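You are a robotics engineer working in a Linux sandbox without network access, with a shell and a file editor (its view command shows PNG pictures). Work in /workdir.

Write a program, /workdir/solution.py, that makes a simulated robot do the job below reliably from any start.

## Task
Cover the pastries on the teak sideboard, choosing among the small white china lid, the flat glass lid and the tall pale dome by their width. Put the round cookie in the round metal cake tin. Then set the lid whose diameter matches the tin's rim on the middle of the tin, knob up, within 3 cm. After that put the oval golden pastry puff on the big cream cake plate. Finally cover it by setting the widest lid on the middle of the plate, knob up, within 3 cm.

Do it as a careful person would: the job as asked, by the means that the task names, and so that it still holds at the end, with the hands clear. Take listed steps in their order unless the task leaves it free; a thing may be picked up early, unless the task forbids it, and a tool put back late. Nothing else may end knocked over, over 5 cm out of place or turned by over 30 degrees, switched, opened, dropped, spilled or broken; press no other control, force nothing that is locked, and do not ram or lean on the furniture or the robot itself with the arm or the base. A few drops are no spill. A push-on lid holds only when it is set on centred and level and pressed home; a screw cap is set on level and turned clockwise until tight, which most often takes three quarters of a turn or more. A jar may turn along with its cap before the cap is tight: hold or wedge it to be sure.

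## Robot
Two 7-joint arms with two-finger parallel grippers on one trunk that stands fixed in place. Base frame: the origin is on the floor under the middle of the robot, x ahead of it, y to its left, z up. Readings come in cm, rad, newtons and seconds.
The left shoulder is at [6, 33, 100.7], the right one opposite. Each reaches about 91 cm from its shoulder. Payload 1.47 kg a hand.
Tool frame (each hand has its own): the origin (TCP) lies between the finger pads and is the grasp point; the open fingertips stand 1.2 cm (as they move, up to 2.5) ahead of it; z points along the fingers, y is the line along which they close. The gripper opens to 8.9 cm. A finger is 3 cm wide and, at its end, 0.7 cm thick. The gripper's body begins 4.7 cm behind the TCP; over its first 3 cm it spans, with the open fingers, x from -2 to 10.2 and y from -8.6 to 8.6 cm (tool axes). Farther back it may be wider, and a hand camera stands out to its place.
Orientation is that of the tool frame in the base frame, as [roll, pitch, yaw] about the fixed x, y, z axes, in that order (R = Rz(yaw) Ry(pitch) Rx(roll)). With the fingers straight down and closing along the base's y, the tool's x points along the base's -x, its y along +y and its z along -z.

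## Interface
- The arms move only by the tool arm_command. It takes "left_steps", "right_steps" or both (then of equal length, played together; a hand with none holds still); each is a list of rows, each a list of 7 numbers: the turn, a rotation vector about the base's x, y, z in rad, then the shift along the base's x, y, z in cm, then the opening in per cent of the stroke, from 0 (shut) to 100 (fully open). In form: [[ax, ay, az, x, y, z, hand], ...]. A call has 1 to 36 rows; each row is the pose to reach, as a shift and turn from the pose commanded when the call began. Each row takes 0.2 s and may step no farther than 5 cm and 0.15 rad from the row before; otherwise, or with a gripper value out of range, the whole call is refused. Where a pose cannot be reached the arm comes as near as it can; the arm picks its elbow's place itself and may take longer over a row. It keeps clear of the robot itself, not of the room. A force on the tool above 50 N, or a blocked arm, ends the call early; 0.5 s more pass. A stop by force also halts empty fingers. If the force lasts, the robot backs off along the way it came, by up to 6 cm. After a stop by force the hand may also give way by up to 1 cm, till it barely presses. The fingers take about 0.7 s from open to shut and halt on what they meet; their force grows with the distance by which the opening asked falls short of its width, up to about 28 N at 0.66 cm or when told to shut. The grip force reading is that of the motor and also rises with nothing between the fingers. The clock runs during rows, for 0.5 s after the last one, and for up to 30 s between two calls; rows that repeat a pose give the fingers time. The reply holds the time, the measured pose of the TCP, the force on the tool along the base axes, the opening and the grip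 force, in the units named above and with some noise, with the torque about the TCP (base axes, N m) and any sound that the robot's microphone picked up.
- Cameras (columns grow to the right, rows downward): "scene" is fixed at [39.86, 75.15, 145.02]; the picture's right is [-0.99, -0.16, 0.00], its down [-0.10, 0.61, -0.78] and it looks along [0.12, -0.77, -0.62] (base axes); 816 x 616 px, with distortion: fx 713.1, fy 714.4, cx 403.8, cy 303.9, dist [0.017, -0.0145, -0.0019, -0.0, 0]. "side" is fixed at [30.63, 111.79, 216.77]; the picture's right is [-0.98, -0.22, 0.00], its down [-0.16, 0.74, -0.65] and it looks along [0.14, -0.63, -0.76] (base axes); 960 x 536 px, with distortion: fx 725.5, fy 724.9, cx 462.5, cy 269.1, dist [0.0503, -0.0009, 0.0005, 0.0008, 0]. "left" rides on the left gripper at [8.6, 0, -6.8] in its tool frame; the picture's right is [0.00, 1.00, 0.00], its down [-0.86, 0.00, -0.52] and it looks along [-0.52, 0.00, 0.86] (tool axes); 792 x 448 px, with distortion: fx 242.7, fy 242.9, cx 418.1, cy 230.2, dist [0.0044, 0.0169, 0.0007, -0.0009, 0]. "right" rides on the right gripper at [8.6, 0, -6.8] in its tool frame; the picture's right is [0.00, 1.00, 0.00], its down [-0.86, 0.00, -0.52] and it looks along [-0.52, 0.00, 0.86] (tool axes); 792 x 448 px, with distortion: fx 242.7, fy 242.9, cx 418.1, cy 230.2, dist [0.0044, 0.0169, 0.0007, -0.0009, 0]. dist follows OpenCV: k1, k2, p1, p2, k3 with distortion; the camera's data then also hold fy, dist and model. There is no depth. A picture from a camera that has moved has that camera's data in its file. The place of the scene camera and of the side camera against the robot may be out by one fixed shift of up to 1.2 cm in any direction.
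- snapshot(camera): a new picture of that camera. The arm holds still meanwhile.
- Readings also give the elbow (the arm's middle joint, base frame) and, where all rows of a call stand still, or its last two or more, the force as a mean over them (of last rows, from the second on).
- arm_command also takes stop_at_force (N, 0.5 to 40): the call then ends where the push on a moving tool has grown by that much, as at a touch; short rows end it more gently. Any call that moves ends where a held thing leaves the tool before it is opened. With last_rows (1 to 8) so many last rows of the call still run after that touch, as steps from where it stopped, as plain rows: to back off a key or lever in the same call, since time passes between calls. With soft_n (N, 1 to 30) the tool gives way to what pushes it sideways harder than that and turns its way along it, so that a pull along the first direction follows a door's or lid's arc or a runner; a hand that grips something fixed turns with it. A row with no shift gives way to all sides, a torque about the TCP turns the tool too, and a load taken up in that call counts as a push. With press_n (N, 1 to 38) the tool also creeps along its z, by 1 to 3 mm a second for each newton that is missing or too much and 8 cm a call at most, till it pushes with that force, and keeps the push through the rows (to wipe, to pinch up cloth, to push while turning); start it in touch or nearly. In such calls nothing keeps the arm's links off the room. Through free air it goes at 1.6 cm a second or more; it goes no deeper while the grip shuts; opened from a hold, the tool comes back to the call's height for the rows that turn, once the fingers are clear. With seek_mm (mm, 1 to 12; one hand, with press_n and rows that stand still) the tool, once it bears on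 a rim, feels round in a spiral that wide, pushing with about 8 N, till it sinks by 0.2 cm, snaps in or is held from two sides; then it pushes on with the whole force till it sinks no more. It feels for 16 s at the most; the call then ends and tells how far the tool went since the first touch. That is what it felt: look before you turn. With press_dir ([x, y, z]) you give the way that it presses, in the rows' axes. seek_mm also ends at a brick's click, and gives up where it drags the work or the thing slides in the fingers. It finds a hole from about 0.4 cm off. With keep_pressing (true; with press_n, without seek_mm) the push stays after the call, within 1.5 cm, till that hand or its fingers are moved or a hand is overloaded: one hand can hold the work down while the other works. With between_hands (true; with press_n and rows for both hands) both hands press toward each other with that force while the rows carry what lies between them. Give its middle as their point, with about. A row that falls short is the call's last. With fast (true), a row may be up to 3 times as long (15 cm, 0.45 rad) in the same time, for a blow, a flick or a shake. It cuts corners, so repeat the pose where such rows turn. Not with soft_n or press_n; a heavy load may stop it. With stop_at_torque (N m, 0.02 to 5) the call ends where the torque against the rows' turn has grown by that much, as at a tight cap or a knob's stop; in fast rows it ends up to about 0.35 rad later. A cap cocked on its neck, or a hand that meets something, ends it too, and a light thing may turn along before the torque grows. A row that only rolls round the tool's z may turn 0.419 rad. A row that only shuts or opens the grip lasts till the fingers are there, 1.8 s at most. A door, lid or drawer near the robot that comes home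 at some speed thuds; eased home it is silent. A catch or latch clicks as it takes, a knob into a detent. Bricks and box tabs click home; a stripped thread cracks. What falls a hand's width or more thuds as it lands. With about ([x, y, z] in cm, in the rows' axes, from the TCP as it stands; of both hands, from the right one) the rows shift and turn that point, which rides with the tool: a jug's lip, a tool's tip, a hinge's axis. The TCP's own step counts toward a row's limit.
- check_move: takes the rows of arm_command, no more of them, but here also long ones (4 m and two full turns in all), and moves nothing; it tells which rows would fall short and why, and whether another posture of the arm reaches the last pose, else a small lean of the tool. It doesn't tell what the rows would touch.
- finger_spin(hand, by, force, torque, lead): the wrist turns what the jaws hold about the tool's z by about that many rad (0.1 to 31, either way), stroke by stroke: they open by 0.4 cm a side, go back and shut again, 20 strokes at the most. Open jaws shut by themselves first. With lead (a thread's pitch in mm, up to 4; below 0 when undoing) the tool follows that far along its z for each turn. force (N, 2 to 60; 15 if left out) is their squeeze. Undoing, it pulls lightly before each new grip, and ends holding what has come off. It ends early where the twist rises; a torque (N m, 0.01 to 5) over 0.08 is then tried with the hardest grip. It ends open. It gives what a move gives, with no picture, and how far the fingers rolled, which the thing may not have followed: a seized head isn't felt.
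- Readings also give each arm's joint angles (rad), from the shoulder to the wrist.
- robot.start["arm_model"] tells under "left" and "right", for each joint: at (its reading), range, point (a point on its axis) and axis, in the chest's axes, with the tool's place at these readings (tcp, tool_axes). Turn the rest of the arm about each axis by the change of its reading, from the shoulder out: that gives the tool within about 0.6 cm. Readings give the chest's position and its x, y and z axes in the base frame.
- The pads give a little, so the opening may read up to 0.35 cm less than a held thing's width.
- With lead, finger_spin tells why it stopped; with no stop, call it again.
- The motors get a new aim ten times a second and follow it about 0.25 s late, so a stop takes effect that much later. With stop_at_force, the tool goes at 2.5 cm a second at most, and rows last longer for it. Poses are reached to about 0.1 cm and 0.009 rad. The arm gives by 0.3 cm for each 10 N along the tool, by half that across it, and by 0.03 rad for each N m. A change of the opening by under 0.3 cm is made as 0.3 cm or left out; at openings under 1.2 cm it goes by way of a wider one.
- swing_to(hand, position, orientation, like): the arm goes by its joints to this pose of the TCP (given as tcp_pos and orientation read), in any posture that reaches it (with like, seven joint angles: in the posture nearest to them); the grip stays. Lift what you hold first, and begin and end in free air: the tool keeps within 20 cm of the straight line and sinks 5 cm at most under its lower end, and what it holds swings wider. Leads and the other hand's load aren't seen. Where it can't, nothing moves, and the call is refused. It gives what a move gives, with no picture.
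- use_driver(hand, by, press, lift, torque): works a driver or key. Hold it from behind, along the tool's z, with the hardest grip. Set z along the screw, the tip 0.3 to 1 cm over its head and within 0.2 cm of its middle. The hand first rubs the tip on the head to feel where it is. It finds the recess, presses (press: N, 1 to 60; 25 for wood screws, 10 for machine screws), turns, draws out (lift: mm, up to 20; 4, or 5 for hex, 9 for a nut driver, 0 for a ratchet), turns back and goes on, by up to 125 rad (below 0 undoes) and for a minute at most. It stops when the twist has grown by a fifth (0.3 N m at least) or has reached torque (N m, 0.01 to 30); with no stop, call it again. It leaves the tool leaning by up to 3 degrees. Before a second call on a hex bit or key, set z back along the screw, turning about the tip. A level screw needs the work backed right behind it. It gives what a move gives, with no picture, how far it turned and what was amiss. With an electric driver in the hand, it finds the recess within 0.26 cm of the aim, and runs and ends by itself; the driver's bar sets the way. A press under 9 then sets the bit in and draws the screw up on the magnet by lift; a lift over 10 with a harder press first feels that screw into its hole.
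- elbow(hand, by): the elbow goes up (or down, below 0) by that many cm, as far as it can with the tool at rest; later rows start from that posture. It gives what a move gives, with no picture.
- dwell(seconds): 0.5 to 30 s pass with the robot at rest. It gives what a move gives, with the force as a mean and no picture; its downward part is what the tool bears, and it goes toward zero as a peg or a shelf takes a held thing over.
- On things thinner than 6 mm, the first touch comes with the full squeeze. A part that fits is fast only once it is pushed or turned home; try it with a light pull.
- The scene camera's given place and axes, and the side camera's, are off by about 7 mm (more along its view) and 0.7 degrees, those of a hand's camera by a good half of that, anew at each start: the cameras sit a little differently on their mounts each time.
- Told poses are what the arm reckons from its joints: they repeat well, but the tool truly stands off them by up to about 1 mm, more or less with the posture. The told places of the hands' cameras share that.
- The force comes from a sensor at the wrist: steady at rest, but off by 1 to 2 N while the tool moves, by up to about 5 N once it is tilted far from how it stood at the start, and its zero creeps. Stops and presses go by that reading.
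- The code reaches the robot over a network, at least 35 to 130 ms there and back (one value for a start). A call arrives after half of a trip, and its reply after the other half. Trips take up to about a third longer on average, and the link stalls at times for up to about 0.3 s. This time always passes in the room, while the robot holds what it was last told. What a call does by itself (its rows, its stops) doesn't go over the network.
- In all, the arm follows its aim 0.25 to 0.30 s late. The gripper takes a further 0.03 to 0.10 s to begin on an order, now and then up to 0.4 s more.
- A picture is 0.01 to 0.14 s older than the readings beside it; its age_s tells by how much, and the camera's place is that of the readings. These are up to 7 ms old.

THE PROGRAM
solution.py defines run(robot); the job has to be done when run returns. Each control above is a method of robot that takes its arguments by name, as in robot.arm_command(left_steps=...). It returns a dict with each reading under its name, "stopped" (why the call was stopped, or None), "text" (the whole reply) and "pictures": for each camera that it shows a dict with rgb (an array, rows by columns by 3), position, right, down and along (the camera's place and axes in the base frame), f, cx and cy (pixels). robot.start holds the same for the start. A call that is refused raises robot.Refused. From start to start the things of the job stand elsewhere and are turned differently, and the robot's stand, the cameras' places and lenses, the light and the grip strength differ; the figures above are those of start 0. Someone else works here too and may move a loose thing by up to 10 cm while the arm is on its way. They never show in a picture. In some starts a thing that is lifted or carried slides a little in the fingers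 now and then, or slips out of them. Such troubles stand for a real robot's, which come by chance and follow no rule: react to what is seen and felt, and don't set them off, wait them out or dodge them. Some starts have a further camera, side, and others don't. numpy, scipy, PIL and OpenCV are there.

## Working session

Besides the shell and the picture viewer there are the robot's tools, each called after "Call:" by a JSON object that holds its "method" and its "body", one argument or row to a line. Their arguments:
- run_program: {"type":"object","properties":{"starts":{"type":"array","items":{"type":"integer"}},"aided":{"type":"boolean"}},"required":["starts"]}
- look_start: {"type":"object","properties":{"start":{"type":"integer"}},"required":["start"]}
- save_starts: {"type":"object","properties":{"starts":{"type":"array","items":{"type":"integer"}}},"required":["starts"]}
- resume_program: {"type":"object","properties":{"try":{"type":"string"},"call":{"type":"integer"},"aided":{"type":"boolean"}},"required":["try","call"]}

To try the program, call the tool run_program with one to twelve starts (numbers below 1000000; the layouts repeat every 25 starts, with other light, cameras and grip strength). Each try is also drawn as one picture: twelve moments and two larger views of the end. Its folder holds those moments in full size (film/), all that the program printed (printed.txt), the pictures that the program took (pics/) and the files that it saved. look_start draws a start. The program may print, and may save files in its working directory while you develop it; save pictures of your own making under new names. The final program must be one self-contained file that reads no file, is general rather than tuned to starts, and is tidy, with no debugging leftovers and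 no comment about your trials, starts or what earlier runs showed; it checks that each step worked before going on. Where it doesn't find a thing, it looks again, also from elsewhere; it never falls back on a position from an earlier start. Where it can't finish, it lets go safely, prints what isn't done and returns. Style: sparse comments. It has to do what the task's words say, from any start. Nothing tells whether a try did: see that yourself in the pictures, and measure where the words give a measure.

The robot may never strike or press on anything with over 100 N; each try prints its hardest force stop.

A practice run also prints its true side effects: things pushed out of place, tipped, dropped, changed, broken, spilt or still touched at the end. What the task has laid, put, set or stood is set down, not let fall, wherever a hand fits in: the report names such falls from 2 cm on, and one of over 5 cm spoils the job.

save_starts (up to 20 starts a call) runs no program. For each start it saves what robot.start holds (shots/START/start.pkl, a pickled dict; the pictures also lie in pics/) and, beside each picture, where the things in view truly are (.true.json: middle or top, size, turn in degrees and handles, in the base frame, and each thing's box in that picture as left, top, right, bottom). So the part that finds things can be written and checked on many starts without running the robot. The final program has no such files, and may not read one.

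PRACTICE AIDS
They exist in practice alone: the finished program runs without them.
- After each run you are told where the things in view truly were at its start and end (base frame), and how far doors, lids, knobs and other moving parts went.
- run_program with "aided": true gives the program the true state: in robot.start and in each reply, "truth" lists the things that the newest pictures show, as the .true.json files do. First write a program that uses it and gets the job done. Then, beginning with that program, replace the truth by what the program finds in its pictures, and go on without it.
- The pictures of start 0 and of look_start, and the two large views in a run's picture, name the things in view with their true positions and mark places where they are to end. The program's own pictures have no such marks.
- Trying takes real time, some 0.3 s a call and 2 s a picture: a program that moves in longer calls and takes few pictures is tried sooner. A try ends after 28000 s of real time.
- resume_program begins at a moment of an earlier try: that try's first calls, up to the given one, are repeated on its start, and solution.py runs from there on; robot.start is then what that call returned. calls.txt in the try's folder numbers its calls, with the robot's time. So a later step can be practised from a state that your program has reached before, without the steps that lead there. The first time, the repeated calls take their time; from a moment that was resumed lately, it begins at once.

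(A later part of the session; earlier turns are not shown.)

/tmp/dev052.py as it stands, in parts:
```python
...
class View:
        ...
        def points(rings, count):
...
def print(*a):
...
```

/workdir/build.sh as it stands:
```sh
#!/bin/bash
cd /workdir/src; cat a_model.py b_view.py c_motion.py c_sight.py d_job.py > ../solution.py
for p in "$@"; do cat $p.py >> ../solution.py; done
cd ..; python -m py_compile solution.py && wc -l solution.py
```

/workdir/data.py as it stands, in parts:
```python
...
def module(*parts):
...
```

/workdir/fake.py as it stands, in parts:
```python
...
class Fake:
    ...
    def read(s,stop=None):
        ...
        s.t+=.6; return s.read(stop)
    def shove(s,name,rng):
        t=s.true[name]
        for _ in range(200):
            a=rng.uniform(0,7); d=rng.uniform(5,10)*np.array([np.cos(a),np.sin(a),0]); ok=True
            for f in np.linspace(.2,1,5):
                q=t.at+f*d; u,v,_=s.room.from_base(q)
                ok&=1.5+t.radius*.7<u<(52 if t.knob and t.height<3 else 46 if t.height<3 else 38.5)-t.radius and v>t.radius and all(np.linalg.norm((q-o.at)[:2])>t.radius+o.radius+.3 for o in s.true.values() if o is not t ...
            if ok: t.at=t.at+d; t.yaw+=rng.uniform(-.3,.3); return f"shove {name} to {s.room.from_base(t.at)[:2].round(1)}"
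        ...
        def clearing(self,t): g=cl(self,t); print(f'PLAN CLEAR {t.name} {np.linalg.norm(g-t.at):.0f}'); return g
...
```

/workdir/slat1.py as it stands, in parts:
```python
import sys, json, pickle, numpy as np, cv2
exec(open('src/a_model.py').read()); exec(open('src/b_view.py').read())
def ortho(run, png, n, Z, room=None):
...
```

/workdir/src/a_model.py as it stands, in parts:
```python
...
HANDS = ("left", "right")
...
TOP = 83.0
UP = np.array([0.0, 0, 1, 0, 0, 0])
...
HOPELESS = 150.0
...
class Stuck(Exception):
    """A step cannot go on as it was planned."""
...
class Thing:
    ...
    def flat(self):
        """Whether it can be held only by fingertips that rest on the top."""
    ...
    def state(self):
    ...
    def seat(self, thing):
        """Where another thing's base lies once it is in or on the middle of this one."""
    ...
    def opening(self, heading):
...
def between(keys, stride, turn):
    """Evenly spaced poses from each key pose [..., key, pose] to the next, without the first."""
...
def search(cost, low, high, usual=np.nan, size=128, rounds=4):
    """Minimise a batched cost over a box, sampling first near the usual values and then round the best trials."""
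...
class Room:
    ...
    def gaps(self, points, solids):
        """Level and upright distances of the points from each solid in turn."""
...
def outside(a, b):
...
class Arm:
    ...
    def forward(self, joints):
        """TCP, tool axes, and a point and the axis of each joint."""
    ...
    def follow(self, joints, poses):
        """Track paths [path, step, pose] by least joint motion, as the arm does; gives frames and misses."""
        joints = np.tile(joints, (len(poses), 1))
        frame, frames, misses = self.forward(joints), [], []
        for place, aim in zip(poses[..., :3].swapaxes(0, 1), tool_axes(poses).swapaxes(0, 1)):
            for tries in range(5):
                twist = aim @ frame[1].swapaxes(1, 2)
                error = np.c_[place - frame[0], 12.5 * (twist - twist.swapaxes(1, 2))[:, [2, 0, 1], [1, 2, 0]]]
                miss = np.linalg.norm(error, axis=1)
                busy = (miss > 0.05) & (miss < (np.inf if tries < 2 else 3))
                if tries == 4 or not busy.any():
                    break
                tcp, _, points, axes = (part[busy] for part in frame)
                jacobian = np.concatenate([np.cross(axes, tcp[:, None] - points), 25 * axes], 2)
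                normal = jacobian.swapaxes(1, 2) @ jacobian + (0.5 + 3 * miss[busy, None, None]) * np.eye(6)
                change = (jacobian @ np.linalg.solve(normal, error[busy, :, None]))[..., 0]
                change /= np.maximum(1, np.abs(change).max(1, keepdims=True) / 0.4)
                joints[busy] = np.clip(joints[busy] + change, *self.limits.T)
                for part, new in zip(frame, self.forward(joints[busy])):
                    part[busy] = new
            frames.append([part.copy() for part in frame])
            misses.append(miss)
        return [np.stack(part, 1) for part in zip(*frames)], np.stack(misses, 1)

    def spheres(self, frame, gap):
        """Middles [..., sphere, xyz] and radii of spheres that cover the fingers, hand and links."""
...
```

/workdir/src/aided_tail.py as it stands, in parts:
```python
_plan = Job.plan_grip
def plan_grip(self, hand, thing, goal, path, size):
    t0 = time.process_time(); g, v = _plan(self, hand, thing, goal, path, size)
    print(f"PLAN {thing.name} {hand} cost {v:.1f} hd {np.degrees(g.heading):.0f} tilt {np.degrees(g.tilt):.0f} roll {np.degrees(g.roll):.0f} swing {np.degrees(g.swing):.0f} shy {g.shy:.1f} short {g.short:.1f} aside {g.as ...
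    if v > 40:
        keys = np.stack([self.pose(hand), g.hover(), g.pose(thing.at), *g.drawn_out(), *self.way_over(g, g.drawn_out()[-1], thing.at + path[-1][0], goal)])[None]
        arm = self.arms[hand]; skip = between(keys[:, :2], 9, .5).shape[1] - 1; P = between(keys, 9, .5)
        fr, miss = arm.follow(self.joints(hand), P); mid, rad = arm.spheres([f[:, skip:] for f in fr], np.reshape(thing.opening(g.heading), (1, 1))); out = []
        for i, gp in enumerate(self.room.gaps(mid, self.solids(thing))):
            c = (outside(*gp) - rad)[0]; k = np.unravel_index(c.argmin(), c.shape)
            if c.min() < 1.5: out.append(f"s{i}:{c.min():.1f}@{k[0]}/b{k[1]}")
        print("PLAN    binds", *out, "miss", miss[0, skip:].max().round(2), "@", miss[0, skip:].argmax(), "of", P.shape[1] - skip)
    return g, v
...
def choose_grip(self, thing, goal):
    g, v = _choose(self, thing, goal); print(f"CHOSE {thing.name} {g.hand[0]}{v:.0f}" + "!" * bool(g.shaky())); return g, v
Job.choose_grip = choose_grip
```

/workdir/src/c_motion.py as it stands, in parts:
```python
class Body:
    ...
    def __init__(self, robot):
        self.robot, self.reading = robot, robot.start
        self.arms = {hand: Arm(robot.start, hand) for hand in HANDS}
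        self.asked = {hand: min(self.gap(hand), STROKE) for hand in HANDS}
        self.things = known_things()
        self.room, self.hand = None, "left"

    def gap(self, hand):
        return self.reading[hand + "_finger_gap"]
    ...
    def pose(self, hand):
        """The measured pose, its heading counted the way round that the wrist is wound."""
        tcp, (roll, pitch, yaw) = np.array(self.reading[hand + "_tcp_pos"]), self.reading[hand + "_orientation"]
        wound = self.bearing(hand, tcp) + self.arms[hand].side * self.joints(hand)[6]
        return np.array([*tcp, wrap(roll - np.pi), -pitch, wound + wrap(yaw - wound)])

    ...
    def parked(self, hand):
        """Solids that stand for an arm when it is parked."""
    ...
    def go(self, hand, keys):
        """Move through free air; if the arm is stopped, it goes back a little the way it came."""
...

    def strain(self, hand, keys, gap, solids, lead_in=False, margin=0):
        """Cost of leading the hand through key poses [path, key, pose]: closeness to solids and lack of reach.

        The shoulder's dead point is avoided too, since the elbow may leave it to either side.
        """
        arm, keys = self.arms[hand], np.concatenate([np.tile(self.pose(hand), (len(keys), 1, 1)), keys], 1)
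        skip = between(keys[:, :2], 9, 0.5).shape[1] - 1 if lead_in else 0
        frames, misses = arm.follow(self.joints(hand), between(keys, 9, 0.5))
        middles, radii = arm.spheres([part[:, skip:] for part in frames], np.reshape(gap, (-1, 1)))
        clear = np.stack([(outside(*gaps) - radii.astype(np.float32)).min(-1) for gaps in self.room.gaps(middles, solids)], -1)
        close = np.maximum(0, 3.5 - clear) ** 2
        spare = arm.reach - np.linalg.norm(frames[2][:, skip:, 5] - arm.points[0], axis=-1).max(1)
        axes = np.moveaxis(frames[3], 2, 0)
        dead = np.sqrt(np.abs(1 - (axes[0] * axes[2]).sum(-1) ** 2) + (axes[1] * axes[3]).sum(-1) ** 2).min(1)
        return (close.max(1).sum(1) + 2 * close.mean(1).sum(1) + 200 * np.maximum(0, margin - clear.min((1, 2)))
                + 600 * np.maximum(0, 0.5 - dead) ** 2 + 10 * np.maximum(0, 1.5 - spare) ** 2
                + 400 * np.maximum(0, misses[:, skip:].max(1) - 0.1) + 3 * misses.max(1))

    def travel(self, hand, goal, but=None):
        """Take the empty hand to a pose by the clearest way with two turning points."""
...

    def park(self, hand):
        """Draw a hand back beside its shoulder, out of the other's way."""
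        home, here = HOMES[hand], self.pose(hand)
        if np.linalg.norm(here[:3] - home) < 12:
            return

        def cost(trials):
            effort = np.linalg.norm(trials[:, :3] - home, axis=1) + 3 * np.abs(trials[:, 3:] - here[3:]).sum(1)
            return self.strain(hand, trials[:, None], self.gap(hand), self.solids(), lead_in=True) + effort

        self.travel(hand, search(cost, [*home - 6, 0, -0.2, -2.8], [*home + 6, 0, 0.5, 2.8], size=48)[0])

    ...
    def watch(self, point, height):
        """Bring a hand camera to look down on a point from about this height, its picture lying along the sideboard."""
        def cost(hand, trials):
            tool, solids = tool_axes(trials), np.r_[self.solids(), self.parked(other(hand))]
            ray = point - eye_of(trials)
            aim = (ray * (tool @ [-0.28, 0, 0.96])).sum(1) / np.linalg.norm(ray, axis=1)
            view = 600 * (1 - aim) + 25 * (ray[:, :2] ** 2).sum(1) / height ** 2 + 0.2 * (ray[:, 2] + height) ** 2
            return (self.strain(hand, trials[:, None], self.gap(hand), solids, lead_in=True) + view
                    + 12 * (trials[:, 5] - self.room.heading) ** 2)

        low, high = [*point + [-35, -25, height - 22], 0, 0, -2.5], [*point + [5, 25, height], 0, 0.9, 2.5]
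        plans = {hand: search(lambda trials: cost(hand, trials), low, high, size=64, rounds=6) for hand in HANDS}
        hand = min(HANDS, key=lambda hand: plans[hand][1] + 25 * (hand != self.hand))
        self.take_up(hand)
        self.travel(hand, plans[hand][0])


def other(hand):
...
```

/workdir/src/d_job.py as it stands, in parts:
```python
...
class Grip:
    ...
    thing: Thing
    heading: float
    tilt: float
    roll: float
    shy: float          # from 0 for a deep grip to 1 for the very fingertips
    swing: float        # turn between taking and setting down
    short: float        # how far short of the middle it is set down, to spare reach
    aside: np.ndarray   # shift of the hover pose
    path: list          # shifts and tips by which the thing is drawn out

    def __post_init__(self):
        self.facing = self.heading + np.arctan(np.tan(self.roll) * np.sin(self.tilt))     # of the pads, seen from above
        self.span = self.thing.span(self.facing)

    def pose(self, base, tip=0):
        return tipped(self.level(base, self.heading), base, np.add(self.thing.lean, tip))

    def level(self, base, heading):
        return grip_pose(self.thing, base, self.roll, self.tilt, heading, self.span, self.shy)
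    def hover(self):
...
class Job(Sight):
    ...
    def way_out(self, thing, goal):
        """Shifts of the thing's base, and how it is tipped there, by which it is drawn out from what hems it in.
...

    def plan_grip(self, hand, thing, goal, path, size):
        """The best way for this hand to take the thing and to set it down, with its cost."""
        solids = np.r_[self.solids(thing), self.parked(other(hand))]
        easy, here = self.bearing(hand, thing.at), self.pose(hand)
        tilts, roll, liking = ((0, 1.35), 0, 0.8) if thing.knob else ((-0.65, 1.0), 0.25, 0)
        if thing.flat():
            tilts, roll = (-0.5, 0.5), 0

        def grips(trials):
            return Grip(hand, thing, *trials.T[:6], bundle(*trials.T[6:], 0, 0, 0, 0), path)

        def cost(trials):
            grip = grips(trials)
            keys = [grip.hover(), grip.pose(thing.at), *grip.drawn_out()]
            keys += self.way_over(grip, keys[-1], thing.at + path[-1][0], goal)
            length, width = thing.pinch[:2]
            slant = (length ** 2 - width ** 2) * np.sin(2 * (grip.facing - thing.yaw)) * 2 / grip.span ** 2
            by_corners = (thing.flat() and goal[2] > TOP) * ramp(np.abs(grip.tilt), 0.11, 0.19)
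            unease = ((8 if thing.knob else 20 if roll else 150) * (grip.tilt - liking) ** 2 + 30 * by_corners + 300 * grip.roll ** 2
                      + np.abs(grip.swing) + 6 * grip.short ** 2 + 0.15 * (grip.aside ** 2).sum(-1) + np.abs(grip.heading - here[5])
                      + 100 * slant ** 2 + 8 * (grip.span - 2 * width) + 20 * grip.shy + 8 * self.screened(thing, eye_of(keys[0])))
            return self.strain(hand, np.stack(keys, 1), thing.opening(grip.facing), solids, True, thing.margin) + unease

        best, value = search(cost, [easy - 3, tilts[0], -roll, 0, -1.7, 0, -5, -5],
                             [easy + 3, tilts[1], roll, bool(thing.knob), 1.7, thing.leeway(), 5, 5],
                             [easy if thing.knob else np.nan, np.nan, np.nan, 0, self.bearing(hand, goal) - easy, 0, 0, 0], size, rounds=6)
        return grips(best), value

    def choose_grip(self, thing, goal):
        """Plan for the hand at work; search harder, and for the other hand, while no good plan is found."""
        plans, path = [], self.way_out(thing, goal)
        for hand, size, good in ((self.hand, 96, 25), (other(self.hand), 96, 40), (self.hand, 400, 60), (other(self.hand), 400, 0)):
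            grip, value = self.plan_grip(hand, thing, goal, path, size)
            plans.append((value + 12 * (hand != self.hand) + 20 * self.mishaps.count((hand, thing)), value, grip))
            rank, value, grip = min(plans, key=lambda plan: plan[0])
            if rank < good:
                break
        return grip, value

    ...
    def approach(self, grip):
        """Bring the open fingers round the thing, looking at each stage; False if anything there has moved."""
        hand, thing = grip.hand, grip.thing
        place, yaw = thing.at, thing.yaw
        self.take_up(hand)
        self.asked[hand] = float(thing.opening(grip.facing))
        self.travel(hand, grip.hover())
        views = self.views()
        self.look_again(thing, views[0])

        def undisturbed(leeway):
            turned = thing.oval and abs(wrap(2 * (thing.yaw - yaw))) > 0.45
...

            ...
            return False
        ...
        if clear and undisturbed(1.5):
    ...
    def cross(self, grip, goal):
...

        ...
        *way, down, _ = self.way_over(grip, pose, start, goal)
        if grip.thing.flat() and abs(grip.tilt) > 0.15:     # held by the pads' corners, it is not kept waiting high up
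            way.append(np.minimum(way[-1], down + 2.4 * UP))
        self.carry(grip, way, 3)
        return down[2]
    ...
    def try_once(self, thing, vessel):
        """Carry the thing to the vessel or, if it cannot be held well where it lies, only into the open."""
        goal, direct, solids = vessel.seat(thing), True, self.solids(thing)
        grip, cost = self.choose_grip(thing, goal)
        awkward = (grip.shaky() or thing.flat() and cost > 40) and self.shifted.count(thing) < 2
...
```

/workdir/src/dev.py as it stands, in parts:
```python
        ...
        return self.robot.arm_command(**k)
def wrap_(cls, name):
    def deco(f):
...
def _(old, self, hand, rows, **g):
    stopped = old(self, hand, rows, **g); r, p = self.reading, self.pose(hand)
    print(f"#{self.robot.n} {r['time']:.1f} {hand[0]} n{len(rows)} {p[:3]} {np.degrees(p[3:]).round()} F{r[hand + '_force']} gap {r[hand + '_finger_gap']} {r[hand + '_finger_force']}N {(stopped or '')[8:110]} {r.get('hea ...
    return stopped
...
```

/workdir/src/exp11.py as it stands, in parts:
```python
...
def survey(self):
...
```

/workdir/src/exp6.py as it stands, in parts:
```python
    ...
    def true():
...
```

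```bash
cd /workdir; cat > flip10.py <<'EOF'
import sys,numpy as np
from fake import *
np.set_printoptions(precision=2,suppress=True,linewidth=200)
n=int(sys.argv[1]); M=module('a_model','b_view','c_motion','c_sight','d_job'); M['time']=time; exec(open('/workdir/src/aided_tail.py').read(),M); r=Fake(n,M); J=M['Job']
J.view=lambda *a:None; J.fit=lambda self,t,*a:(r.true[t.name].state(),1,1); J.find_room=lambda self,v:setattr(self,'room',r.room); J.align_with_things=lambda *a:None
j=J(r); r.job=j; j.survey(); ck,puff,tin,plate,china,glass,dome=j.things
h=j.hand; b=J.bearing
J.bearing=lambda s,hand,p: b(s,hand,p)+np.pi*(hand==h)
ck0,gl0=ck.at,glass.at
for q in ([-1.98,-0.37,1.31,2.4,-2.65,-0.81,0],[1.2,0.37,-1.8,2.4,-2.65,-0.81,0],[0.01,-0.05,-0.33,2.4,2.9,-0.8,0],[-0.3,0.05,0,2.3,-2.9,-0.9,0],[-2,0.37,1.8,2.4,2.65,-0.81,0],[1.3,-0.37,-1.3,2.4,2.65,-0.81,0]):
    r.q[h]=np.array(q,float); j.reading=r.read(); print('==',q,j.pose(h)); ck.at,glass.at=ck0,gl0
    j.plan_grip(h,ck,tin.seat(ck),j.way_out(ck,tin.seat(ck)),300)
    ck.at=tin.seat(ck); glass.at=tin.seat(glass)
    j.plan_grip(h,puff,plate.seat(puff),j.way_out(puff,plate.seat(puff)),300)
    s=j.clearing(puff); j.plan_grip(h,puff,s,j.way_out(puff,s),300)
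EOF
OMP_NUM_THREADS=1 python flip10.py 10; python fake.py 10
```

```text
== [-1.98, -0.37, 1.31, 2.4, -2.65, -0.81, 0] [ 31.88 -45.65  87.28  -0.02  -0.09   2.13]
PLAN cookie right cost 12.9 hd 70 tilt -3 roll 0 swing -0 shy 0.0 short 0.0 aside [0.07 0.14] span 4.9 skew -51 V [0. 0.] H [-0.  0.  6.  6.  6.  6.  7.  7.  7.  7.] cpu 0.61
PLAN puff right cost 37.7 hd 110 tilt -16 roll 14 swing 97 shy 0.0 short 0.0 aside [1.8  0.24] span 3.8 skew 2 V [4.4 0.8 6.3 2. ] H [-0.  6. 10. 10. 10. 10.  7.  2.  2.  2.] cpu 0.73
PLAN puff right cost 35.7 hd 110 tilt -15 roll 14 swing 33 shy 0.0 short 0.0 aside [ 2.31 -2.15] span 3.8 skew 2 V [] H [0. 0. 0. 0. 1. 1. 1. 1. 1. 1.] cpu 0.57
== [1.2, 0.37, -1.8, 2.4, -2.65, -0.81, 0] [ 32.53 -43.8   86.95  -0.02  -0.08   2.2 ]
PLAN cookie right cost 12.7 hd 70 tilt -3 roll 0 swing -3 shy 0.0 short 0.0 aside [0.54 0.14] span 4.9 skew -51 V [0. 0.] H [-0.  0.  6.  6.  6.  6.  7.  7.  7.  7.] cpu 0.60
PLAN puff right cost 39.6 hd 110 tilt -15 roll 14 swing 92 shy 0.0 short 0.0 aside [ 1.6  -0.51] span 3.8 skew 2 V [4.4 0.8 6.3 2. ] H [-0.  6. 10. 10. 10. 10.  7.  2.  2.  2.] cpu 0.72
PLAN puff right cost 41.9 hd 42 tilt -25 roll -2 swing 26 shy 0.0 short 0.2 aside [ 1.48 -0.26] span 6.4 skew -66 V [] H [0. 0. 0. 0. 1. 1. 1. 1. 1. 1.] cpu 0.57
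PLAN    binds miss 0.04 @ 14 of 17
== [0.01, -0.05, -0.33, 2.4, 2.9, -0.8, 0] [ 29.26 -46.24  87.36   0.15   0.02   2.99]
PLAN cookie right cost 30.0 hd 64 tilt -8 roll 0 swing 21 shy 0.0 short 0.0 aside [-0.77 -1.31] span 4.9 skew -57 V [0. 0.] H [-0.  0.  6.  6.  6.  6.  7.  7.  7.  7.] cpu 0.68
PLAN puff right cost 38.8 hd 105 tilt -14 roll 10 swing 97 shy 0.0 short 0.1 aside [1.33 0.83] span 3.8 skew -3 V [4.4 0.8 6.3 2. ] H [-0.  6. 10. 10. 10. 10.  7.  2.  2.  2.] cpu 0.69
PLAN puff right cost 35.1 hd 108 tilt -8 roll 14 swing 39 shy 0.0 short 0.5 aside [2.13 0.63] span 3.8 skew 0 V [] H [0. 0. 0. 0. 1. 1. 1. 1. 1. 1.] cpu 0.59
== [-0.3, 0.05, 0, 2.3, -2.9, -0.9, 0] [ 33.32 -35.41  87.92  -0.17   0.12   2.69]
PLAN cookie right cost 49.6 hd 67 tilt 9 roll 0 swing -4 shy 0.0 short 0.0 aside [ 2.38 -0.53] span 4.9 skew -54 V [0. 0.] H [-0.  0.  6.  6.  6.  6.  7.  7.  7.  7.] cpu 0.67
PLAN    binds s2:0.5@2/b33 s9:0.9@15/b5 miss 0.09 @ 17 of 18
PLAN puff right cost 370.1 hd -38 tilt 3 roll -14 swing 85 shy 0.0 short 0.4 aside [1.17 0.54] span 4.9 skew 34 V [4.4 0.8 6.3 2. ] H [-0.  6. 10. 10. 10. 10.  7.  2.  2.  2.] cpu 0.80
PLAN    binds s1:-0.3@3/b15 s2:0.8@0/b18 s15:0.8@7/b20 miss 0.52 @ 4 of 20
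PLAN puff right cost 129.1 hd -10 tilt -33 roll -14 swing -19 shy 0.0 short 1.1 aside [0.64 2.72] span 6.5 skew 62 V [] H [0. 0. 0. 0. 1. 1. 1. 1. 1. 1.] cpu 0.60
PLAN    binds s1:1.2@3/b11 s9:1.5@12/b20 s15:0.1@15/b20 miss 0.72 @ 0 of 17
== [-2, 0.37, 1.8, 2.4, 2.65, -0.81, 0] [ 32.24 -44.47  86.95   0.02  -0.08   3.28]
PLAN cookie right cost 57.1 hd 63 tilt -14 roll 0 swing 36 shy 0.0 short 0.1 aside [-1.87  0.42] span 4.9 skew -58 V [0. 0.] H [-0.  0.  6.  6.  6.  6.  7.  7.  7.  7.] cpu 0.67
PLAN    binds s9:0.2@15/b20 miss 0.04 @ 4 of 18
PLAN puff right cost 365.7 hd 77 tilt -18 roll 5 swing 66 shy 0.0 short 1.5 aside [ 1.56 -0.89] span 4.9 skew -31 V [4.4 0.8 6.3 2. ] H [-0.  6. 10. 10. 10. 10.  7.  2.  2.  2.] cpu 0.80
PLAN    binds miss 0.75 @ 15 of 20
PLAN puff right cost 33.6 hd 109 tilt -13 roll 14 swing 31 shy 0.0 short 0.0 aside [ 3.57 -1.52] span 3.8 skew 1 V [] H [0. 0. 0. 0. 1. 1. 1. 1. 1. 1.] cpu 0.58
== [1.3, -0.37, -1.3, 2.4, 2.65, -0.81, 0] [ 34.18 -39.15  87.39   0.02  -0.09   3.48]
PLAN cookie right cost 59.1 hd 59 tilt -14 roll 0 swing 50 shy 0.0 short 0.4 aside [-1.42  0.71] span 4.9 skew -62 V [0. 0.] H [-0.  0.  6.  6.  6.  6.  7.  7.  7.  7.] cpu 0.64
PLAN    binds s9:0.2@15/b20 miss 0.06 @ 15 of 18
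PLAN puff right cost 59.3 hd 94 tilt -16 roll 10 swing 97 shy 0.0 short 0.4 aside [-0.85  4.79] span 4.1 skew -14 V [4.4 0.8 6.3 2. ] H [-0.  6. 10. 10. 10. 10.  7.  2.  2.  2.] cpu 0.75
PLAN    binds miss 0.07 @ 15 of 20
PLAN puff right cost 34.9 hd 108 tilt -8 roll 13 swing 40 shy 0.0 short 0.1 aside [ 2.26 -0.39] span 3.8 skew -0 V [] H [0. 0. 0. 0. 1. 1. 1. 1. 1. 1.] cpu 0.60
== 10 t=144 cpu=15 furn(0.0, 0, 'b20', 'glass lid', 't43', '') thing(0.9, 'glass lid') arm(24.1, 'left', 'b5/15', 't0', '-') brink(5.5, 'cookie') roof(0.1,) over(1.8, 'glass lid', 'plate') side(0.8, 'glass lid', 'tin')
cookie right cost 83.8 hd -176 tilt 27 roll 0 swing 65 shy 0.0 short 0.0 span 4.9 skew 63 V [0. 0.] H [-0.  0.  6.  6.  6.  6.  7.  7.  7.  7.]
   binds s8:1.5@2/b0 s9:0.6@15/b15 miss 0.03 @ 3 of 18
cookie left cost 1213.5 hd -116 tilt 29 roll 0 swing 21 shy 0.0 short 1.5 span 4.9 skew -57 V [0. 0.] H [-0.  0.  6.  6.  6.  6.  7.  7.  7.  7.]
   binds s9:-0.6@15/b15 miss 0.06 @ 7 of 18
cookie right cost 83.2 hd -180 tilt 26 roll 0 swing 66 shy 0.0 short 0.0 span 4.9 skew 59 V [0. 0.] H [-0.  0.  6.  6.  6.  6.  7.  7.  7.  7.]
   binds s8:1.3@2/b0 s9:0.6@15/b15 miss 0.03 @ 3 of 18
cookie left cost 1194.4 hd -117 tilt 29 roll 0 swing 51 shy 0.0 short 0.3 span 4.9 skew -58 V [0. 0.] H [-0.  0.  6.  6.  6.  6.  7.  7.  7.  7.]
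   binds s9:0.4@15/b15 miss 0.05 @ 3 of 18
CHOSE cookie r83
CLEAR cookie 1
glass lid right cost 124.9 hd 1 tilt 34 roll 0 swing 97 shy 0.2 short 1.0 span 3.5 skew 1 V [ 2.9  4.3  7.  18. ] H [-1.  3.  3.  3.  3.  3.  3.  3.  3.  3.]
   binds s0:-0.2@2/b10 s2:-0.0@0/b31 s14:-0.3@2/b19 miss 4.01 @ 0 of 21
glass lid left cost 3955.7 hd -53 tilt 64 roll 0 swing -39 shy 0.6 short 0.2 span 3.5 skew -53 V [ 2.9  4.3  7.  18. ] H [-1.  3.  3.  3.  3.  3.  3.  3.  3.  3.]
   binds s10:-0.8@1/b13 miss 9.35 @ 1 of 19
glass lid right cost 44.9 hd -10 tilt 36 roll 0 swing 97 shy 0.7 short 0.0 span 3.5 skew -10 V [ 2.9  4.3  7.  18. ] H [-1.  3.  3.  3.  3.  3.  3.  3.  3.  3.]
   binds s0:0.1@2/b20 s14:0.7@2/b19 miss 0.13 @ 0 of 21
CHOSE glass lid r45!
CLEAR glass lid 4
glass lid right cost 32.3 hd -21 tilt 39 roll 0 swing 4 shy 0.1 short 0.0 span 3.5 skew -21 V [] H [0. 0. 0. 0. 1. 1. 1. 1. 1. 1.]
glass lid left cost 4228.6 hd -57 tilt 61 roll 0 swing -1 shy 0.2 short 0.1 span 3.5 skew -57 V [] H [0. 0. 0. 0. 1. 1. 1. 1. 1. 1.]
   binds s10:-1.2@13/b19 miss 9.89 @ 1 of 15
CHOSE glass lid r32
glass lid right cost 6.0 hd -33 tilt 47 roll 0 swing -36 shy 0.0 short 0.0 span 3.5 skew -33 V [ 4.6  4.9  3.4 14.4] H [2. 2. 2. 2. 3. 3. 3. 3. 3. 3.]
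CHOSE glass lid r6
puff right cost 206.6 hd -11 tilt -37 roll -14 swing 73 shy 0.0 short 0.2 span 6.5 skew 61 V [4.4 0.8 6.3 2. ] H [-0.  6. 10. 10. 10. 10.  7.  2.  2.  2.]
   binds s1:1.1@3/b11 s2:-0.3@3/b31 s9:0.2@7/b20 s10:1.1@17/b20 s13:0.3@5/b20 s15:-0.2@4/b20 miss 0.05 @ 17 of 20
puff left cost 122.0 hd -109 tilt 56 roll -1 swing 29 shy 0.0 short 0.4 span 5.2 skew -37 V [4.4 0.8 6.3 2. ] H [-0.  6. 10. 10. 10. 10.  7.  2.  2.  2.]
   binds s9:0.7@7/b9 s13:0.6@7/b9 miss 0.04 @ 1 of 19
puff right cost 107.4 hd -185 tilt 38 roll 9 swing 86 shy 0.0 short 1.5 span 6.6 skew 67 V [4.4 0.8 6.3 2. ] H [-0.  6. 10. 10. 10. 10.  7.  2.  2.  2.]
   binds s1:1.0@2/b0 s2:0.1@3/b31 s15:0.1@5/b5 miss 0.03 @ 8 of 20
puff left cost 119.4 hd -96 tilt 55 roll -9 swing 17 shy 0.0 short 0.1 span 4.8 skew -24 V [4.4 0.8 6.3 2. ] H [-0.  6. 10. 10. 10. 10.  7.  2.  2.  2.]
   binds miss 0.05 @ 17 of 19
CHOSE puff r107!
CLEAR puff 8
puff right cost 106.2 hd -184 tilt 37 roll 9 swing 11 shy 0.0 short 0.2 span 6.6 skew 68 V [] H [0. 0. 0. 0. 1. 1. 1. 1. 1. 1.]
   binds s1:1.1@3/b0 s2:0.0@3/b31 s9:0.6@14/b19 s13:0.1@14/b19 miss 0.06 @ 2 of 17
puff left cost 110.9 hd -112 tilt 57 roll -2 swing 19 shy 0.0 short 0.1 span 5.3 skew -40 V [] H [0. 0. 0. 0. 1. 1. 1. 1. 1. 1.]
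   binds s9:0.6@14/b5 s13:0.7@12/b5 miss 0.05 @ 11 of 16
puff right cost 108.0 hd -158 tilt 40 roll -8 swing -26 shy 0.0 short 0.9 span 6.8 skew -86 V [] H [0. 0. 0. 0. 1. 1. 1. 1. 1. 1.]
   binds s1:1.3@2/b20 s2:0.9@3/b31 s9:1.0@14/b19 s13:0.7@14/b19 s15:0.1@14/b8 miss 0.03 @ 14 of 17
puff left cost 105.0 hd -125 tilt 57 roll 7 swing 24 shy 0.0 short 0.2 span 5.6 skew -53 V [] H [0. 0. 0. 0. 1. 1. 1. 1. 1. 1.]
   binds s9:0.5@14/b5 s13:0.7@14/b5 miss 0.05 @ 14 of 16
CHOSE puff r106!
puff right cost 54.7 hd -172 tilt 28 roll 5 swing 61 shy 0.0 short 0.2 span 6.2 skew 57 V [ 1.5 -0.7  1.5 -0.7] H [ 5.  5.  9.  9. 10. 10.  6.  2.  2.  2.]
   binds s15:0.8@4/b5 miss 0.04 @ 14 of 20
puff left cost 112.4 hd -95 tilt 57 roll 1 swing 19 shy 0.0 short 0.1 span 5.5 skew -46 V [ 1.5 -0.7  1.5 -0.7] H [ 5.  5.  9.  9. 10. 10.  6.  2.  2.  2.]
   binds s9:0.7@1/b5 s13:0.8@3/b5 miss 0.04 @ 4 of 18
puff right cost 56.9 hd -171 tilt 28 roll 5 swing 61 shy 0.0 short 0.4 span 6.2 skew 58 V [ 1.5 -0.7  1.5 -0.7] H [ 5.  5.  9.  9. 10. 10.  6.  2.  2.  2.]
   binds s15:0.7@4/b5 miss 0.05 @ 2 of 20
CHOSE puff r55!
CLEAR puff 1
dome right cost 1.2 hd -112 tilt 36 roll 0 swing 28 shy 0.0 short 0.0 span 2.4 skew 68 V [-3.6  3.6 -1.2  2.9] H [ 7. 10. 11. 11. 11. 11. 11.  8.  8.  5.]
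CHOSE dome r1
```

```bash
cd /workdir; cp -r src bak/src_094; python - <<'EOF'
import re
def sub(f,a,b):
    s=open(f).read(); assert s.count(a)==1,(f,a,s.count(a)); open(f,'w').write(s.replace(a,b))
A,C,D='src/a_model.py','src/c_motion.py','src/d_job.py'
sub(A,'''as the arm does; gives frames and misses."""''','''as the arm does; gives frames, misses and last joints."""''')
sub(A,'''        return [np.stack(part, 1) for part in zip(*frames)], np.stack(misses, 1)
''','''        return [np.stack(part, 1) for part in zip(*frames)], np.stack(misses, 1), joints
''')
sub(C,'''        self.room, self.hand = None, "left"
''','''        self.room, self.hand = None, "left"
        self.way_back = {}     # the joint angles that a hand had before its wrist was turned over
''')
sub(C,'''        wound = self.bearing(hand, tcp) + self.arms[hand].side * self.joints(hand)[6]
''','''        wound = self.bearing(hand, tcp) + self.arms[hand].side * self.joints(hand)[6] + np.pi * (hand in self.way_back)
''')
sub(C,'''    def strain(self, hand, keys, gap, solids, lead_in=False, margin=0):
        """Cost of leading the hand through key poses [path, key, pose]: closeness to solids and lack of reach.

        The shoulder's dead point is avoided too, since the elbow may leave it to either side.
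        """
        arm, keys = self.arms[hand], np.concatenate([np.tile(self.pose(hand), (len(keys), 1, 1)), keys], 1)
        skip = between(keys[:, :2], 9, 0.5).shape[1] - 1 if lead_in else 0
        frames, misses = arm.follow(self.joints(hand), between(keys, 9, 0.5))
        middles, radii = arm.spheres([part[:, skip:] for part in frames], np.reshape(gap, (-1, 1)))
        clear = np.stack([(outside(*gaps) - radii.astype(np.float32)).min(-1) for gaps in self.room.gaps(middles, solids)], -1)
        close = np.maximum(0, 3.5 - clear) ** 2
        spare''','''    def closeness(self, hand, frames, gap, solids, margin=0):
        middles, radii = self.arms[hand].spheres(frames, np.reshape(gap, (-1, 1)))
        clear = np.stack([(outside(*gaps) - radii.astype(np.float32)).min(-1) for gaps in self.room.gaps(middles, solids)], -1)
        close = np.maximum(0, 3.5 - clear) ** 2
        return close.max(1).sum(1) + 2 * close.mean(1).sum(1) + 200 * np.maximum(0, margin - clear.min((1, 2)))

    def strain(self, hand, keys, gap, solids, lead_in=False, margin=0, posture=None):
        """Cost of leading the hand through key poses [path, key, pose]: closeness to solids and lack of reach.

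        The shoulder's dead point is avoided too, since the elbow may leave it to either side.
        """
        arm, (joints, here) = self.arms[hand], posture or (self.joints(hand), self.pose(hand))
        keys = np.concatenate([np.tile(here, (len(keys), 1, 1)), keys], 1)
        skip = between(keys[:, :2], 9, 0.5).shape[1] - 1 if lead_in else 0
        frames, misses, _ = arm.follow(joints, between(keys, 9, 0.5))
        spare''')
sub(C,'''        return (close.max(1).sum(1) + 2 * close.mean(1).sum(1) + 200 * np.maximum(0, margin - clear.min((1, 2)))
''','''        return (self.closeness(hand, [part[:, skip:] for part in frames], gap, solids, margin)
''')
sub(C,'''    def park(self, hand):
''','''    def swing(self, hand, goal):
        """Take the empty hand by its joints to another posture, by the clearest way with two turning points."""
        arm, here = self.arms[hand], self.joints(hand)
        top_and_trunk = [[0, 0, 0, 0, 0, TOP + 2, 200, 0], [0, 0, 100, 0, 0, 60, 12, 0]]
        solids = np.r_[self.solids(), self.parked(other(hand)), top_and_trunk]

        def keys(trials):
            offsets = np.pad(trials.reshape(-1, 2, 7), ((0, 0), (1, 1), (0, 0)))
            return np.clip(np.linspace(here, goal, 4) + offsets, *arm.limits.T)

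        def cost(trials):
            way = between(keys(trials), 0.15, 0.25)
            frames = [part.reshape(*way.shape[:2], *part.shape[1:]) for part in arm.forward(way.reshape(-1, 7))]
            return self.closeness(hand, frames, self.gap(hand), solids) + np.abs(trials).sum(1)

        best, value = search(cost, [-0.7] * 14, [0.7] * 14, usual=0, size=96, rounds=6)
        if value > HOPELESS:
            raise Stuck(f"no room to turn the {hand} wrist over")
        way = between(keys(best[None]), 0.4, 0.7)[0]
        for joints, tcp, tool in zip(way.tolist(), *arm.forward(way)[:2]):
            angles = Rotation.from_matrix(tool).as_euler("xyz")
            try:
                self.reading = self.robot.swing_to(hand=hand, position=tcp.tolist(), orientation=angles.tolist(), like=joints)
            except self.robot.Refused as refusal:
                raise Stuck(str(refusal))
            if self.reading["stopped"] or np.abs(self.joints(hand) - joints).max() > 0.3:
                raise Stuck(f"the {hand} arm did not keep to its way")

    def turned_over(self, hand, point):
        """Joint angles and poses with the wrist turned over: only so can a hand stand upright close to its shoulder."""
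        arm, bearing = self.arms[hand], self.bearing(hand, point)
        if np.linalg.norm((point - arm.points[0])[:2]) > 36:
            return []
        return [(np.array([1.5 * lean - arm.side * bearing, -0.4, -1.3 * lean, 2.4, 2.65 * lean, -0.8, 0]),
                 np.r_[point, 0, 0, bearing + np.pi] + 18 * UP) for lean in (-1, 1)]

    def turn_over(self, hand, posture, goal):
        joints, pose = posture
        self.way_back[hand] = self.joints(hand)
        self.swing(hand, self.arms[hand].follow(joints, between(np.array([[pose, goal]]), 4, 0.2))[2][0])

    def turn_back(self):
        for hand in list(self.way_back):
            self.swing(hand, self.way_back[hand])
            del self.way_back[hand]

    def park(self, hand):
''')
sub(C,'''        low, high = [*point + [-35, -25, height - 22]''','''        self.turn_back()
        low, high = [*point + [-35, -25, height - 22]''')
sub(D,'''    path: list          # shifts and tips by which the thing is drawn out
''','''    path: list          # shifts and tips by which the thing is drawn out
    posture: tuple      # from which the arm comes, if not from its present one
''')
sub(D,'''    def plan_grip(self, hand, thing, goal, path, size):''','''    def plan_grip(self, hand, posture, thing, goal, path, size):''')
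sub(D,'''        easy, here = self.bearing(hand, thing.at), self.pose(hand)
''','''        easy, here = (posture[1][5], posture[1]) if posture else (self.bearing(hand, thing.at), self.pose(hand))
        swing = self.bearing(hand, goal) - self.bearing(hand, thing.at)
''')
sub(D,'''0, 0, 0, 0), path)''','''0, 0, 0, 0), path, posture)''')
sub(D,'''solids, True, thing.margin) + unease''','''solids, True, thing.margin, posture) + unease''')
sub(D,'''0, self.bearing(hand, goal) - easy, 0, 0, 0], size''','''0, swing, 0, 0, 0], size''')
sub(D,'''        """Plan for the hand at work; search harder, and for the other hand, while no good plan is found."""
        plans, path = [], self.way_out(thing, goal)
        for hand, size, good in ((self.hand, 96, 25), (other(self.hand), 96, 40), (self.hand, 400, 60), (other(self.hand), 400, 0)):
            grip, value = self.plan_grip(hand, thing, goal, path, size)
            plans.append((value + 12 * (hand != self.hand) + 20 * self.mishaps.count((hand, thing)), value, grip))
''','''        """Plan for the hand at work; while no good plan is found, try the other hand, other postures and a harder search."""
        plans, path, idle = [], self.way_out(thing, goal), other(self.hand)
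        turned = [(hand, posture, 300, 40) for hand in HANDS for posture in self.turned_over(hand, thing.at)]
        for hand, posture, size, good in ((self.hand, None, 96, 25), (idle, None, 96, 40), *turned,
                                          (self.hand, None, 400, 60), (idle, None, 400, 0)):
            grip, value = self.plan_grip(hand, posture, thing, goal, path, size)
            plans.append((value + 12 * (hand == idle or bool(posture)) + 20 * self.mishaps.count((hand, thing)), value, grip))
''')
sub(D,'''        self.asked[hand] = float(thing.opening(grip.facing))
        self.travel(hand, grip.hover())
''','''        self.asked[hand] = float(thing.opening(grip.facing))
        if grip.posture:
            self.turn_over(hand, grip.posture, grip.hover())
        else:
            self.travel(hand, grip.hover())
''')
sub(D,'''        if grip.thing.flat() and abs(grip.tilt) > 0.15:     # held by the pads' corners, it is not kept waiting high up
            way.append(np.minimum(way[-1], down + 2.4 * UP))
''','')
sub(D,'''        goal, direct, solids = vessel.seat(thing), True, self.solids(thing)
''','''        self.turn_back()
        goal, direct, solids = vessel.seat(thing), True, self.solids(thing)
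''')
T='src/aided_tail.py'
sub(T,'def plan_grip(self, hand, thing, goal, path, size):','def plan_grip(self, hand, posture, thing, goal, path, size):')
sub(T,'_plan(self, hand, thing, goal, path, size)','_plan(self, hand, posture, thing, goal, path, size)')
sub(T,'f"PLAN {thing.name} {hand} cost','f"PLAN {thing.name} {hand}{\'~\' * bool(posture)} cost')
sub(T,'np.stack([self.pose(hand), g.hover()','np.stack([posture[1] if posture else self.pose(hand), g.hover()')
sub(T,'fr, miss = arm.follow(self.joints(hand), P)','fr, miss, _ = arm.follow(posture[0] if posture else self.joints(hand), P)')
sub(T,'{g.hand[0]}{v:.0f}" +','{g.hand[0]}{v:.0f}" + "~" * bool(g.posture) +')
sub('fake.py','''    def shove(s,name,rng):''','''    def swing_to(s,hand,position,orientation,like):
        h=hand; M=s.M
        for q in np.linspace(s.q[h],like,6)[1:]:
            mid,rad=s.arms[h].spheres(s.arms[h].forward(q[None]),s.g[h])
            s.low('swf',min((M['outside'](*gp)-rad).min() for gp in s.room.gaps(mid,s.room.furniture)),'t%.0f'%s.t)
            s.low('swt',min((M['outside'](*gp)-rad).min() for t in s.true.values() for gp in s.room.gaps(mid,np.array(t.solids()))),'t%.0f'%s.t)
        s.q[h]=np.array(like); s.t+=2; return s.read()
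    def shove(s,name,rng):''')
sub('src/dev.py','''def wrap_(cls, name):''','''    def swing_to(self, **k):
        self.n += 1
        r = self.robot.swing_to(**k); h = k["hand"]
        print(f"#{self.n} {r['time']:.1f} SWING {np.array(r[h + '_tcp_pos'])} q {np.array(r[h + '_joint angles'])} dq {np.array(r[h + '_joint angles']) - k['like']} F{r[h + '_force']} {r['stopped']}")
        return r
def wrap_(cls, name):''')
sub('src/dev.py',''' {r.get('heard') or ''}")''',''' {r.get('heard') or ''}", self.joints(hand) if hand in self.way_back else "")''')
EOF
OMP_NUM_THREADS=1 python fake.py 10
```

```text
== 10 t=223 cpu=13 furn(0.3, 0, 'b20', 'glass lid', 't72', 'held') thing(1.2, 'tin') arm(24.1, 'left', 'b5/15', 't0', '-') swf(2.1, 't99') swt(3.0, 't99') brink(5.5, 'cookie') roof(0.5,) over(2.0, 'glass lid', 'plate') side(1.5, 'dome', 'tin')
cookie right cost 83.8 hd -176 tilt 27 roll 0 swing 65 shy 0.0 short 0.0 span 4.9 skew 63 V [0. 0.] H [-0.  0.  6.  6.  6.  6.  7.  7.  7.  7.]
   binds s8:1.5@2/b0 s9:0.6@15/b15 miss 0.03 @ 3 of 18
cookie left cost 1213.5 hd -116 tilt 29 roll 0 swing 21 shy 0.0 short 1.5 span 4.9 skew -57 V [0. 0.] H [-0.  0.  6.  6.  6.  6.  7.  7.  7.  7.]
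   binds s9:-0.6@15/b15 miss 0.06 @ 7 of 18
cookie right~ cost 13.0 hd 72 tilt -2 roll 0 swing -3 shy 0.0 short 0.0 span 4.9 skew -49 V [0. 0.] H [-0.  0.  6.  6.  6.  6.  7.  7.  7.  7.]
CHOSE cookie r13~
glass lid right cost 41.1 hd -43 tilt 42 roll 0 swing -27 shy 0.2 short 0.5 span 3.5 skew -43 V [ 2.9  4.3  7.  18. ] H [-1.  3.  3.  3.  3.  3.  3.  3.  3.  3.]
   binds s0:0.7@1/b20 s2:0.2@5/b36 miss 0.04 @ 0 of 20
glass lid left cost 3955.7 hd -53 tilt 64 roll 0 swing -39 shy 0.6 short 0.2 span 3.5 skew -53 V [ 2.9  4.3  7.  18. ] H [-1.  3.  3.  3.  3.  3.  3.  3.  3.  3.]
   binds s10:-0.8@1/b13 miss 9.35 @ 1 of 19
glass lid right cost 21.5 hd -22 tilt 41 roll 0 swing -41 shy 0.0 short 0.0 span 3.5 skew -22 V [ 2.9  4.3  7.  18. ] H [-1.  3.  3.  3.  3.  3.  3.  3.  3.  3.]
CHOSE glass lid r22
puff right cost 141.9 hd -184 tilt 39 roll 7 swing 74 shy 0.0 short 1.7 span 6.6 skew 68 V [4.4 0.8 6.3 2. ] H [-0.  6. 10. 10. 10. 10.  7.  2.  2.  2.]
   binds s1:0.9@3/b0 s2:0.1@2/b32 s15:-0.1@5/b5 miss 0.05 @ 17 of 20
puff left cost 122.0 hd -109 tilt 56 roll -1 swing 29 shy 0.0 short 0.4 span 5.2 skew -37 V [4.4 0.8 6.3 2. ] H [-0.  6. 10. 10. 10. 10.  7.  2.  2.  2.]
   binds s9:0.7@7/b9 s13:0.6@7/b9 miss 0.04 @ 1 of 19
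puff right~ cost 43.1 hd 109 tilt -15 roll 14 swing 91 shy 0.0 short 0.1 span 3.8 skew 1 V [4.4 0.8 6.3 2. ] H [-0.  6. 10. 10. 10. 10.  7.  2.  2.  2.]
   binds s1:1.2@3/b5 s2:1.3@0/b8 miss 0.05 @ 19 of 20
puff right~ cost 66.8 hd 71 tilt -21 roll 4 swing 96 shy 0.0 short 0.2 span 5.2 skew -37 V [4.4 0.8 6.3 2. ] H [-0.  6. 10. 10. 10. 10.  7.  2.  2.  2.]
   binds miss 0.04 @ 0 of 20
puff right cost 126.4 hd -184 tilt 39 roll 8 swing 74 shy 0.0 short 1.3 span 6.6 skew 68 V [4.4 0.8 6.3 2. ] H [-0.  6. 10. 10. 10. 10.  7.  2.  2.  2.]
   binds s1:1.0@3/b0 s2:-0.0@2/b32 s15:-0.0@7/b5 miss 0.05 @ 17 of 20
CHOSE puff r43~!
CLEAR puff 8
puff right cost 167.6 hd -180 tilt 39 roll 5 swing 32 shy 0.0 short 0.0 span 6.6 skew 72 V [] H [0. 0. 0. 0. 1. 1. 1. 1. 1. 1.]
   binds s1:1.0@3/b0 s2:-0.2@2/b32 s9:0.2@14/b19 s13:-0.3@14/b19 s15:1.4@2/b22 miss 0.03 @ 14 of 17
puff left cost 110.9 hd -112 tilt 57 roll -2 swing 19 shy 0.0 short 0.1 span 5.3 skew -40 V [] H [0. 0. 0. 0. 1. 1. 1. 1. 1. 1.]
   binds s9:0.6@14/b5 s13:0.7@12/b5 miss 0.05 @ 11 of 16
puff right~ cost 43.3 hd 39 tilt -26 roll -1 swing 30 shy 0.0 short 0.4 span 6.5 skew -69 V [] H [0. 0. 0. 0. 1. 1. 1. 1. 1. 1.]
   binds miss 0.04 @ 14 of 17
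puff right~ cost 34.4 hd 106 tilt -8 roll 13 swing 46 shy 0.0 short 0.2 span 3.8 skew -2 V [] H [0. 0. 0. 0. 1. 1. 1. 1. 1. 1.]
puff right cost 114.0 hd -160 tilt 42 roll -5 swing -26 shy 0.0 short 1.7 span 6.8 skew -88 V [] H [0. 0. 0. 0. 1. 1. 1. 1. 1. 1.]
   binds s1:1.5@3/b0 s2:1.0@3/b32 s9:0.6@14/b19 s13:0.4@14/b19 s15:0.8@14/b8 miss 0.03 @ 14 of 17
CHOSE puff r34~!
puff right cost 66.2 hd -162 tilt 32 roll 7 swing 93 shy 0.0 short 0.1 span 6.0 skew 52 V [ 1.4 -0.5  1.5 -0.6] H [ 5.  5.  9.  9. 10. 10.  6.  2.  2.  2.]
   binds s15:0.9@5/b5 miss 0.06 @ 2 of 20
puff left cost 110.8 hd -95 tilt 57 roll 1 swing 19 shy 0.0 short 0.0 span 6.2 skew -61 V [ 1.4 -0.5  1.5 -0.6] H [ 5.  5.  9.  9. 10. 10.  6.  2.  2.  2.]
   binds s9:0.3@1/b5 s13:0.4@1/b5 miss 0.03 @ 2 of 18
puff right~ cost 20.4 hd 146 tilt -12 roll 11 swing 67 shy 0.0 short 0.0 span 3.8 skew -1 V [ 1.4 -0.5  1.5 -0.6] H [ 5.  5.  9.  9. 10. 10.  6.  2.  2.  2.]
CHOSE puff r20~!
CLEAR puff 1
dome right cost 1.6 hd -94 tilt 37 roll 0 swing 18 shy 0.0 short 0.0 span 2.4 skew 86 V [-3.6  3.6 -1.2  2.9] H [ 7. 10. 11. 11. 11. 11. 11.  8.  8.  5.]
CHOSE dome r2
```

```bash
cd /workdir; python - <<'EOF'
def sub(f,a,b):
    s=open(f).read(); assert s.count(a)==1,(f,a,s.count(a)); open(f,'w').write(s.replace(a,b))
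sub('src/c_motion.py','''4, 0.2))[2][0])
''','''4, 0.2))[2][0])
        self.go(hand, goal)
''')
EOF
./build.sh dev aided_tail; cat dg.sh tr.sh
```

```text
1394 solution.py
#!/bin/bash
# digest: choices, bumps, stops
for r in "$@"; do echo "== $r"; awk '/^PLAN [a-z]/{p[$0]=1; last[$2 substr($3,1,1) substr($4,1,1)]=$0} /^CHOSE/{printf "%s ", $2 ($2=="glass"?$4:$3); next} /^Try|^Stop|^DRAW|^SEEK/{printf "\n   %s\n", substr($0,1,60); next}
/^#/{ g=$0; sub(/.*gap /,"",g); split(g,a," "); f=a[2]+0; s=$0; sub(/ F\[.*/,"",s); gsub(/  */," ",s);
 if ($0 ~ /left the|blocked|fell|above/) printf "\n   %s gap %s %s LEFT", s, a[1], a[2];
 else if ($0 ~ /changed by/ && f<1 && $4!="n" && a[1]>4.5 && a[1]<6.2) printf "\n   %s BUMP\n", s;
 else if (f>1.5 && pf<=1.5) printf "\n   %s gap %s %s\n", s, a[1], a[2]; pf=f }' runs/$r/trace.txt | grep -v '^ *$'; done
#!/bin/bash
# short digest of a trace
for r in "$@"; do echo "== $r"; awk '/^CHOSE/ || /^DROP/ || /^Try/ || /^Stop/ || /^DRAW/ || /^SEEK/ {print substr($0,1,130)} /FIT/ { m=0; for(i=1;i<=NF;i++){ if($i=="moved") m=$(i+1); } c=0; for(i=1;i<=NF;i++) if($i=="(was") c=$(i-1); if (m>1.5 && c>0.33 && $0 !~ /#0 /) print substr($0,1,150) } /^#/ { if (($0 ~ /gap/) && ($0 ~ / n1 /) ) { g=$0; sub(/.*gap /,"",g); split(g,a," "); f=a[2]+0; if (f>1.5) print $1, "close", a[1], a[2] } if ($0 ~ /left the|blocked|fell|above 50|exceed/) print substr($0,1,170) }' runs/$r/trace.txt; done
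```

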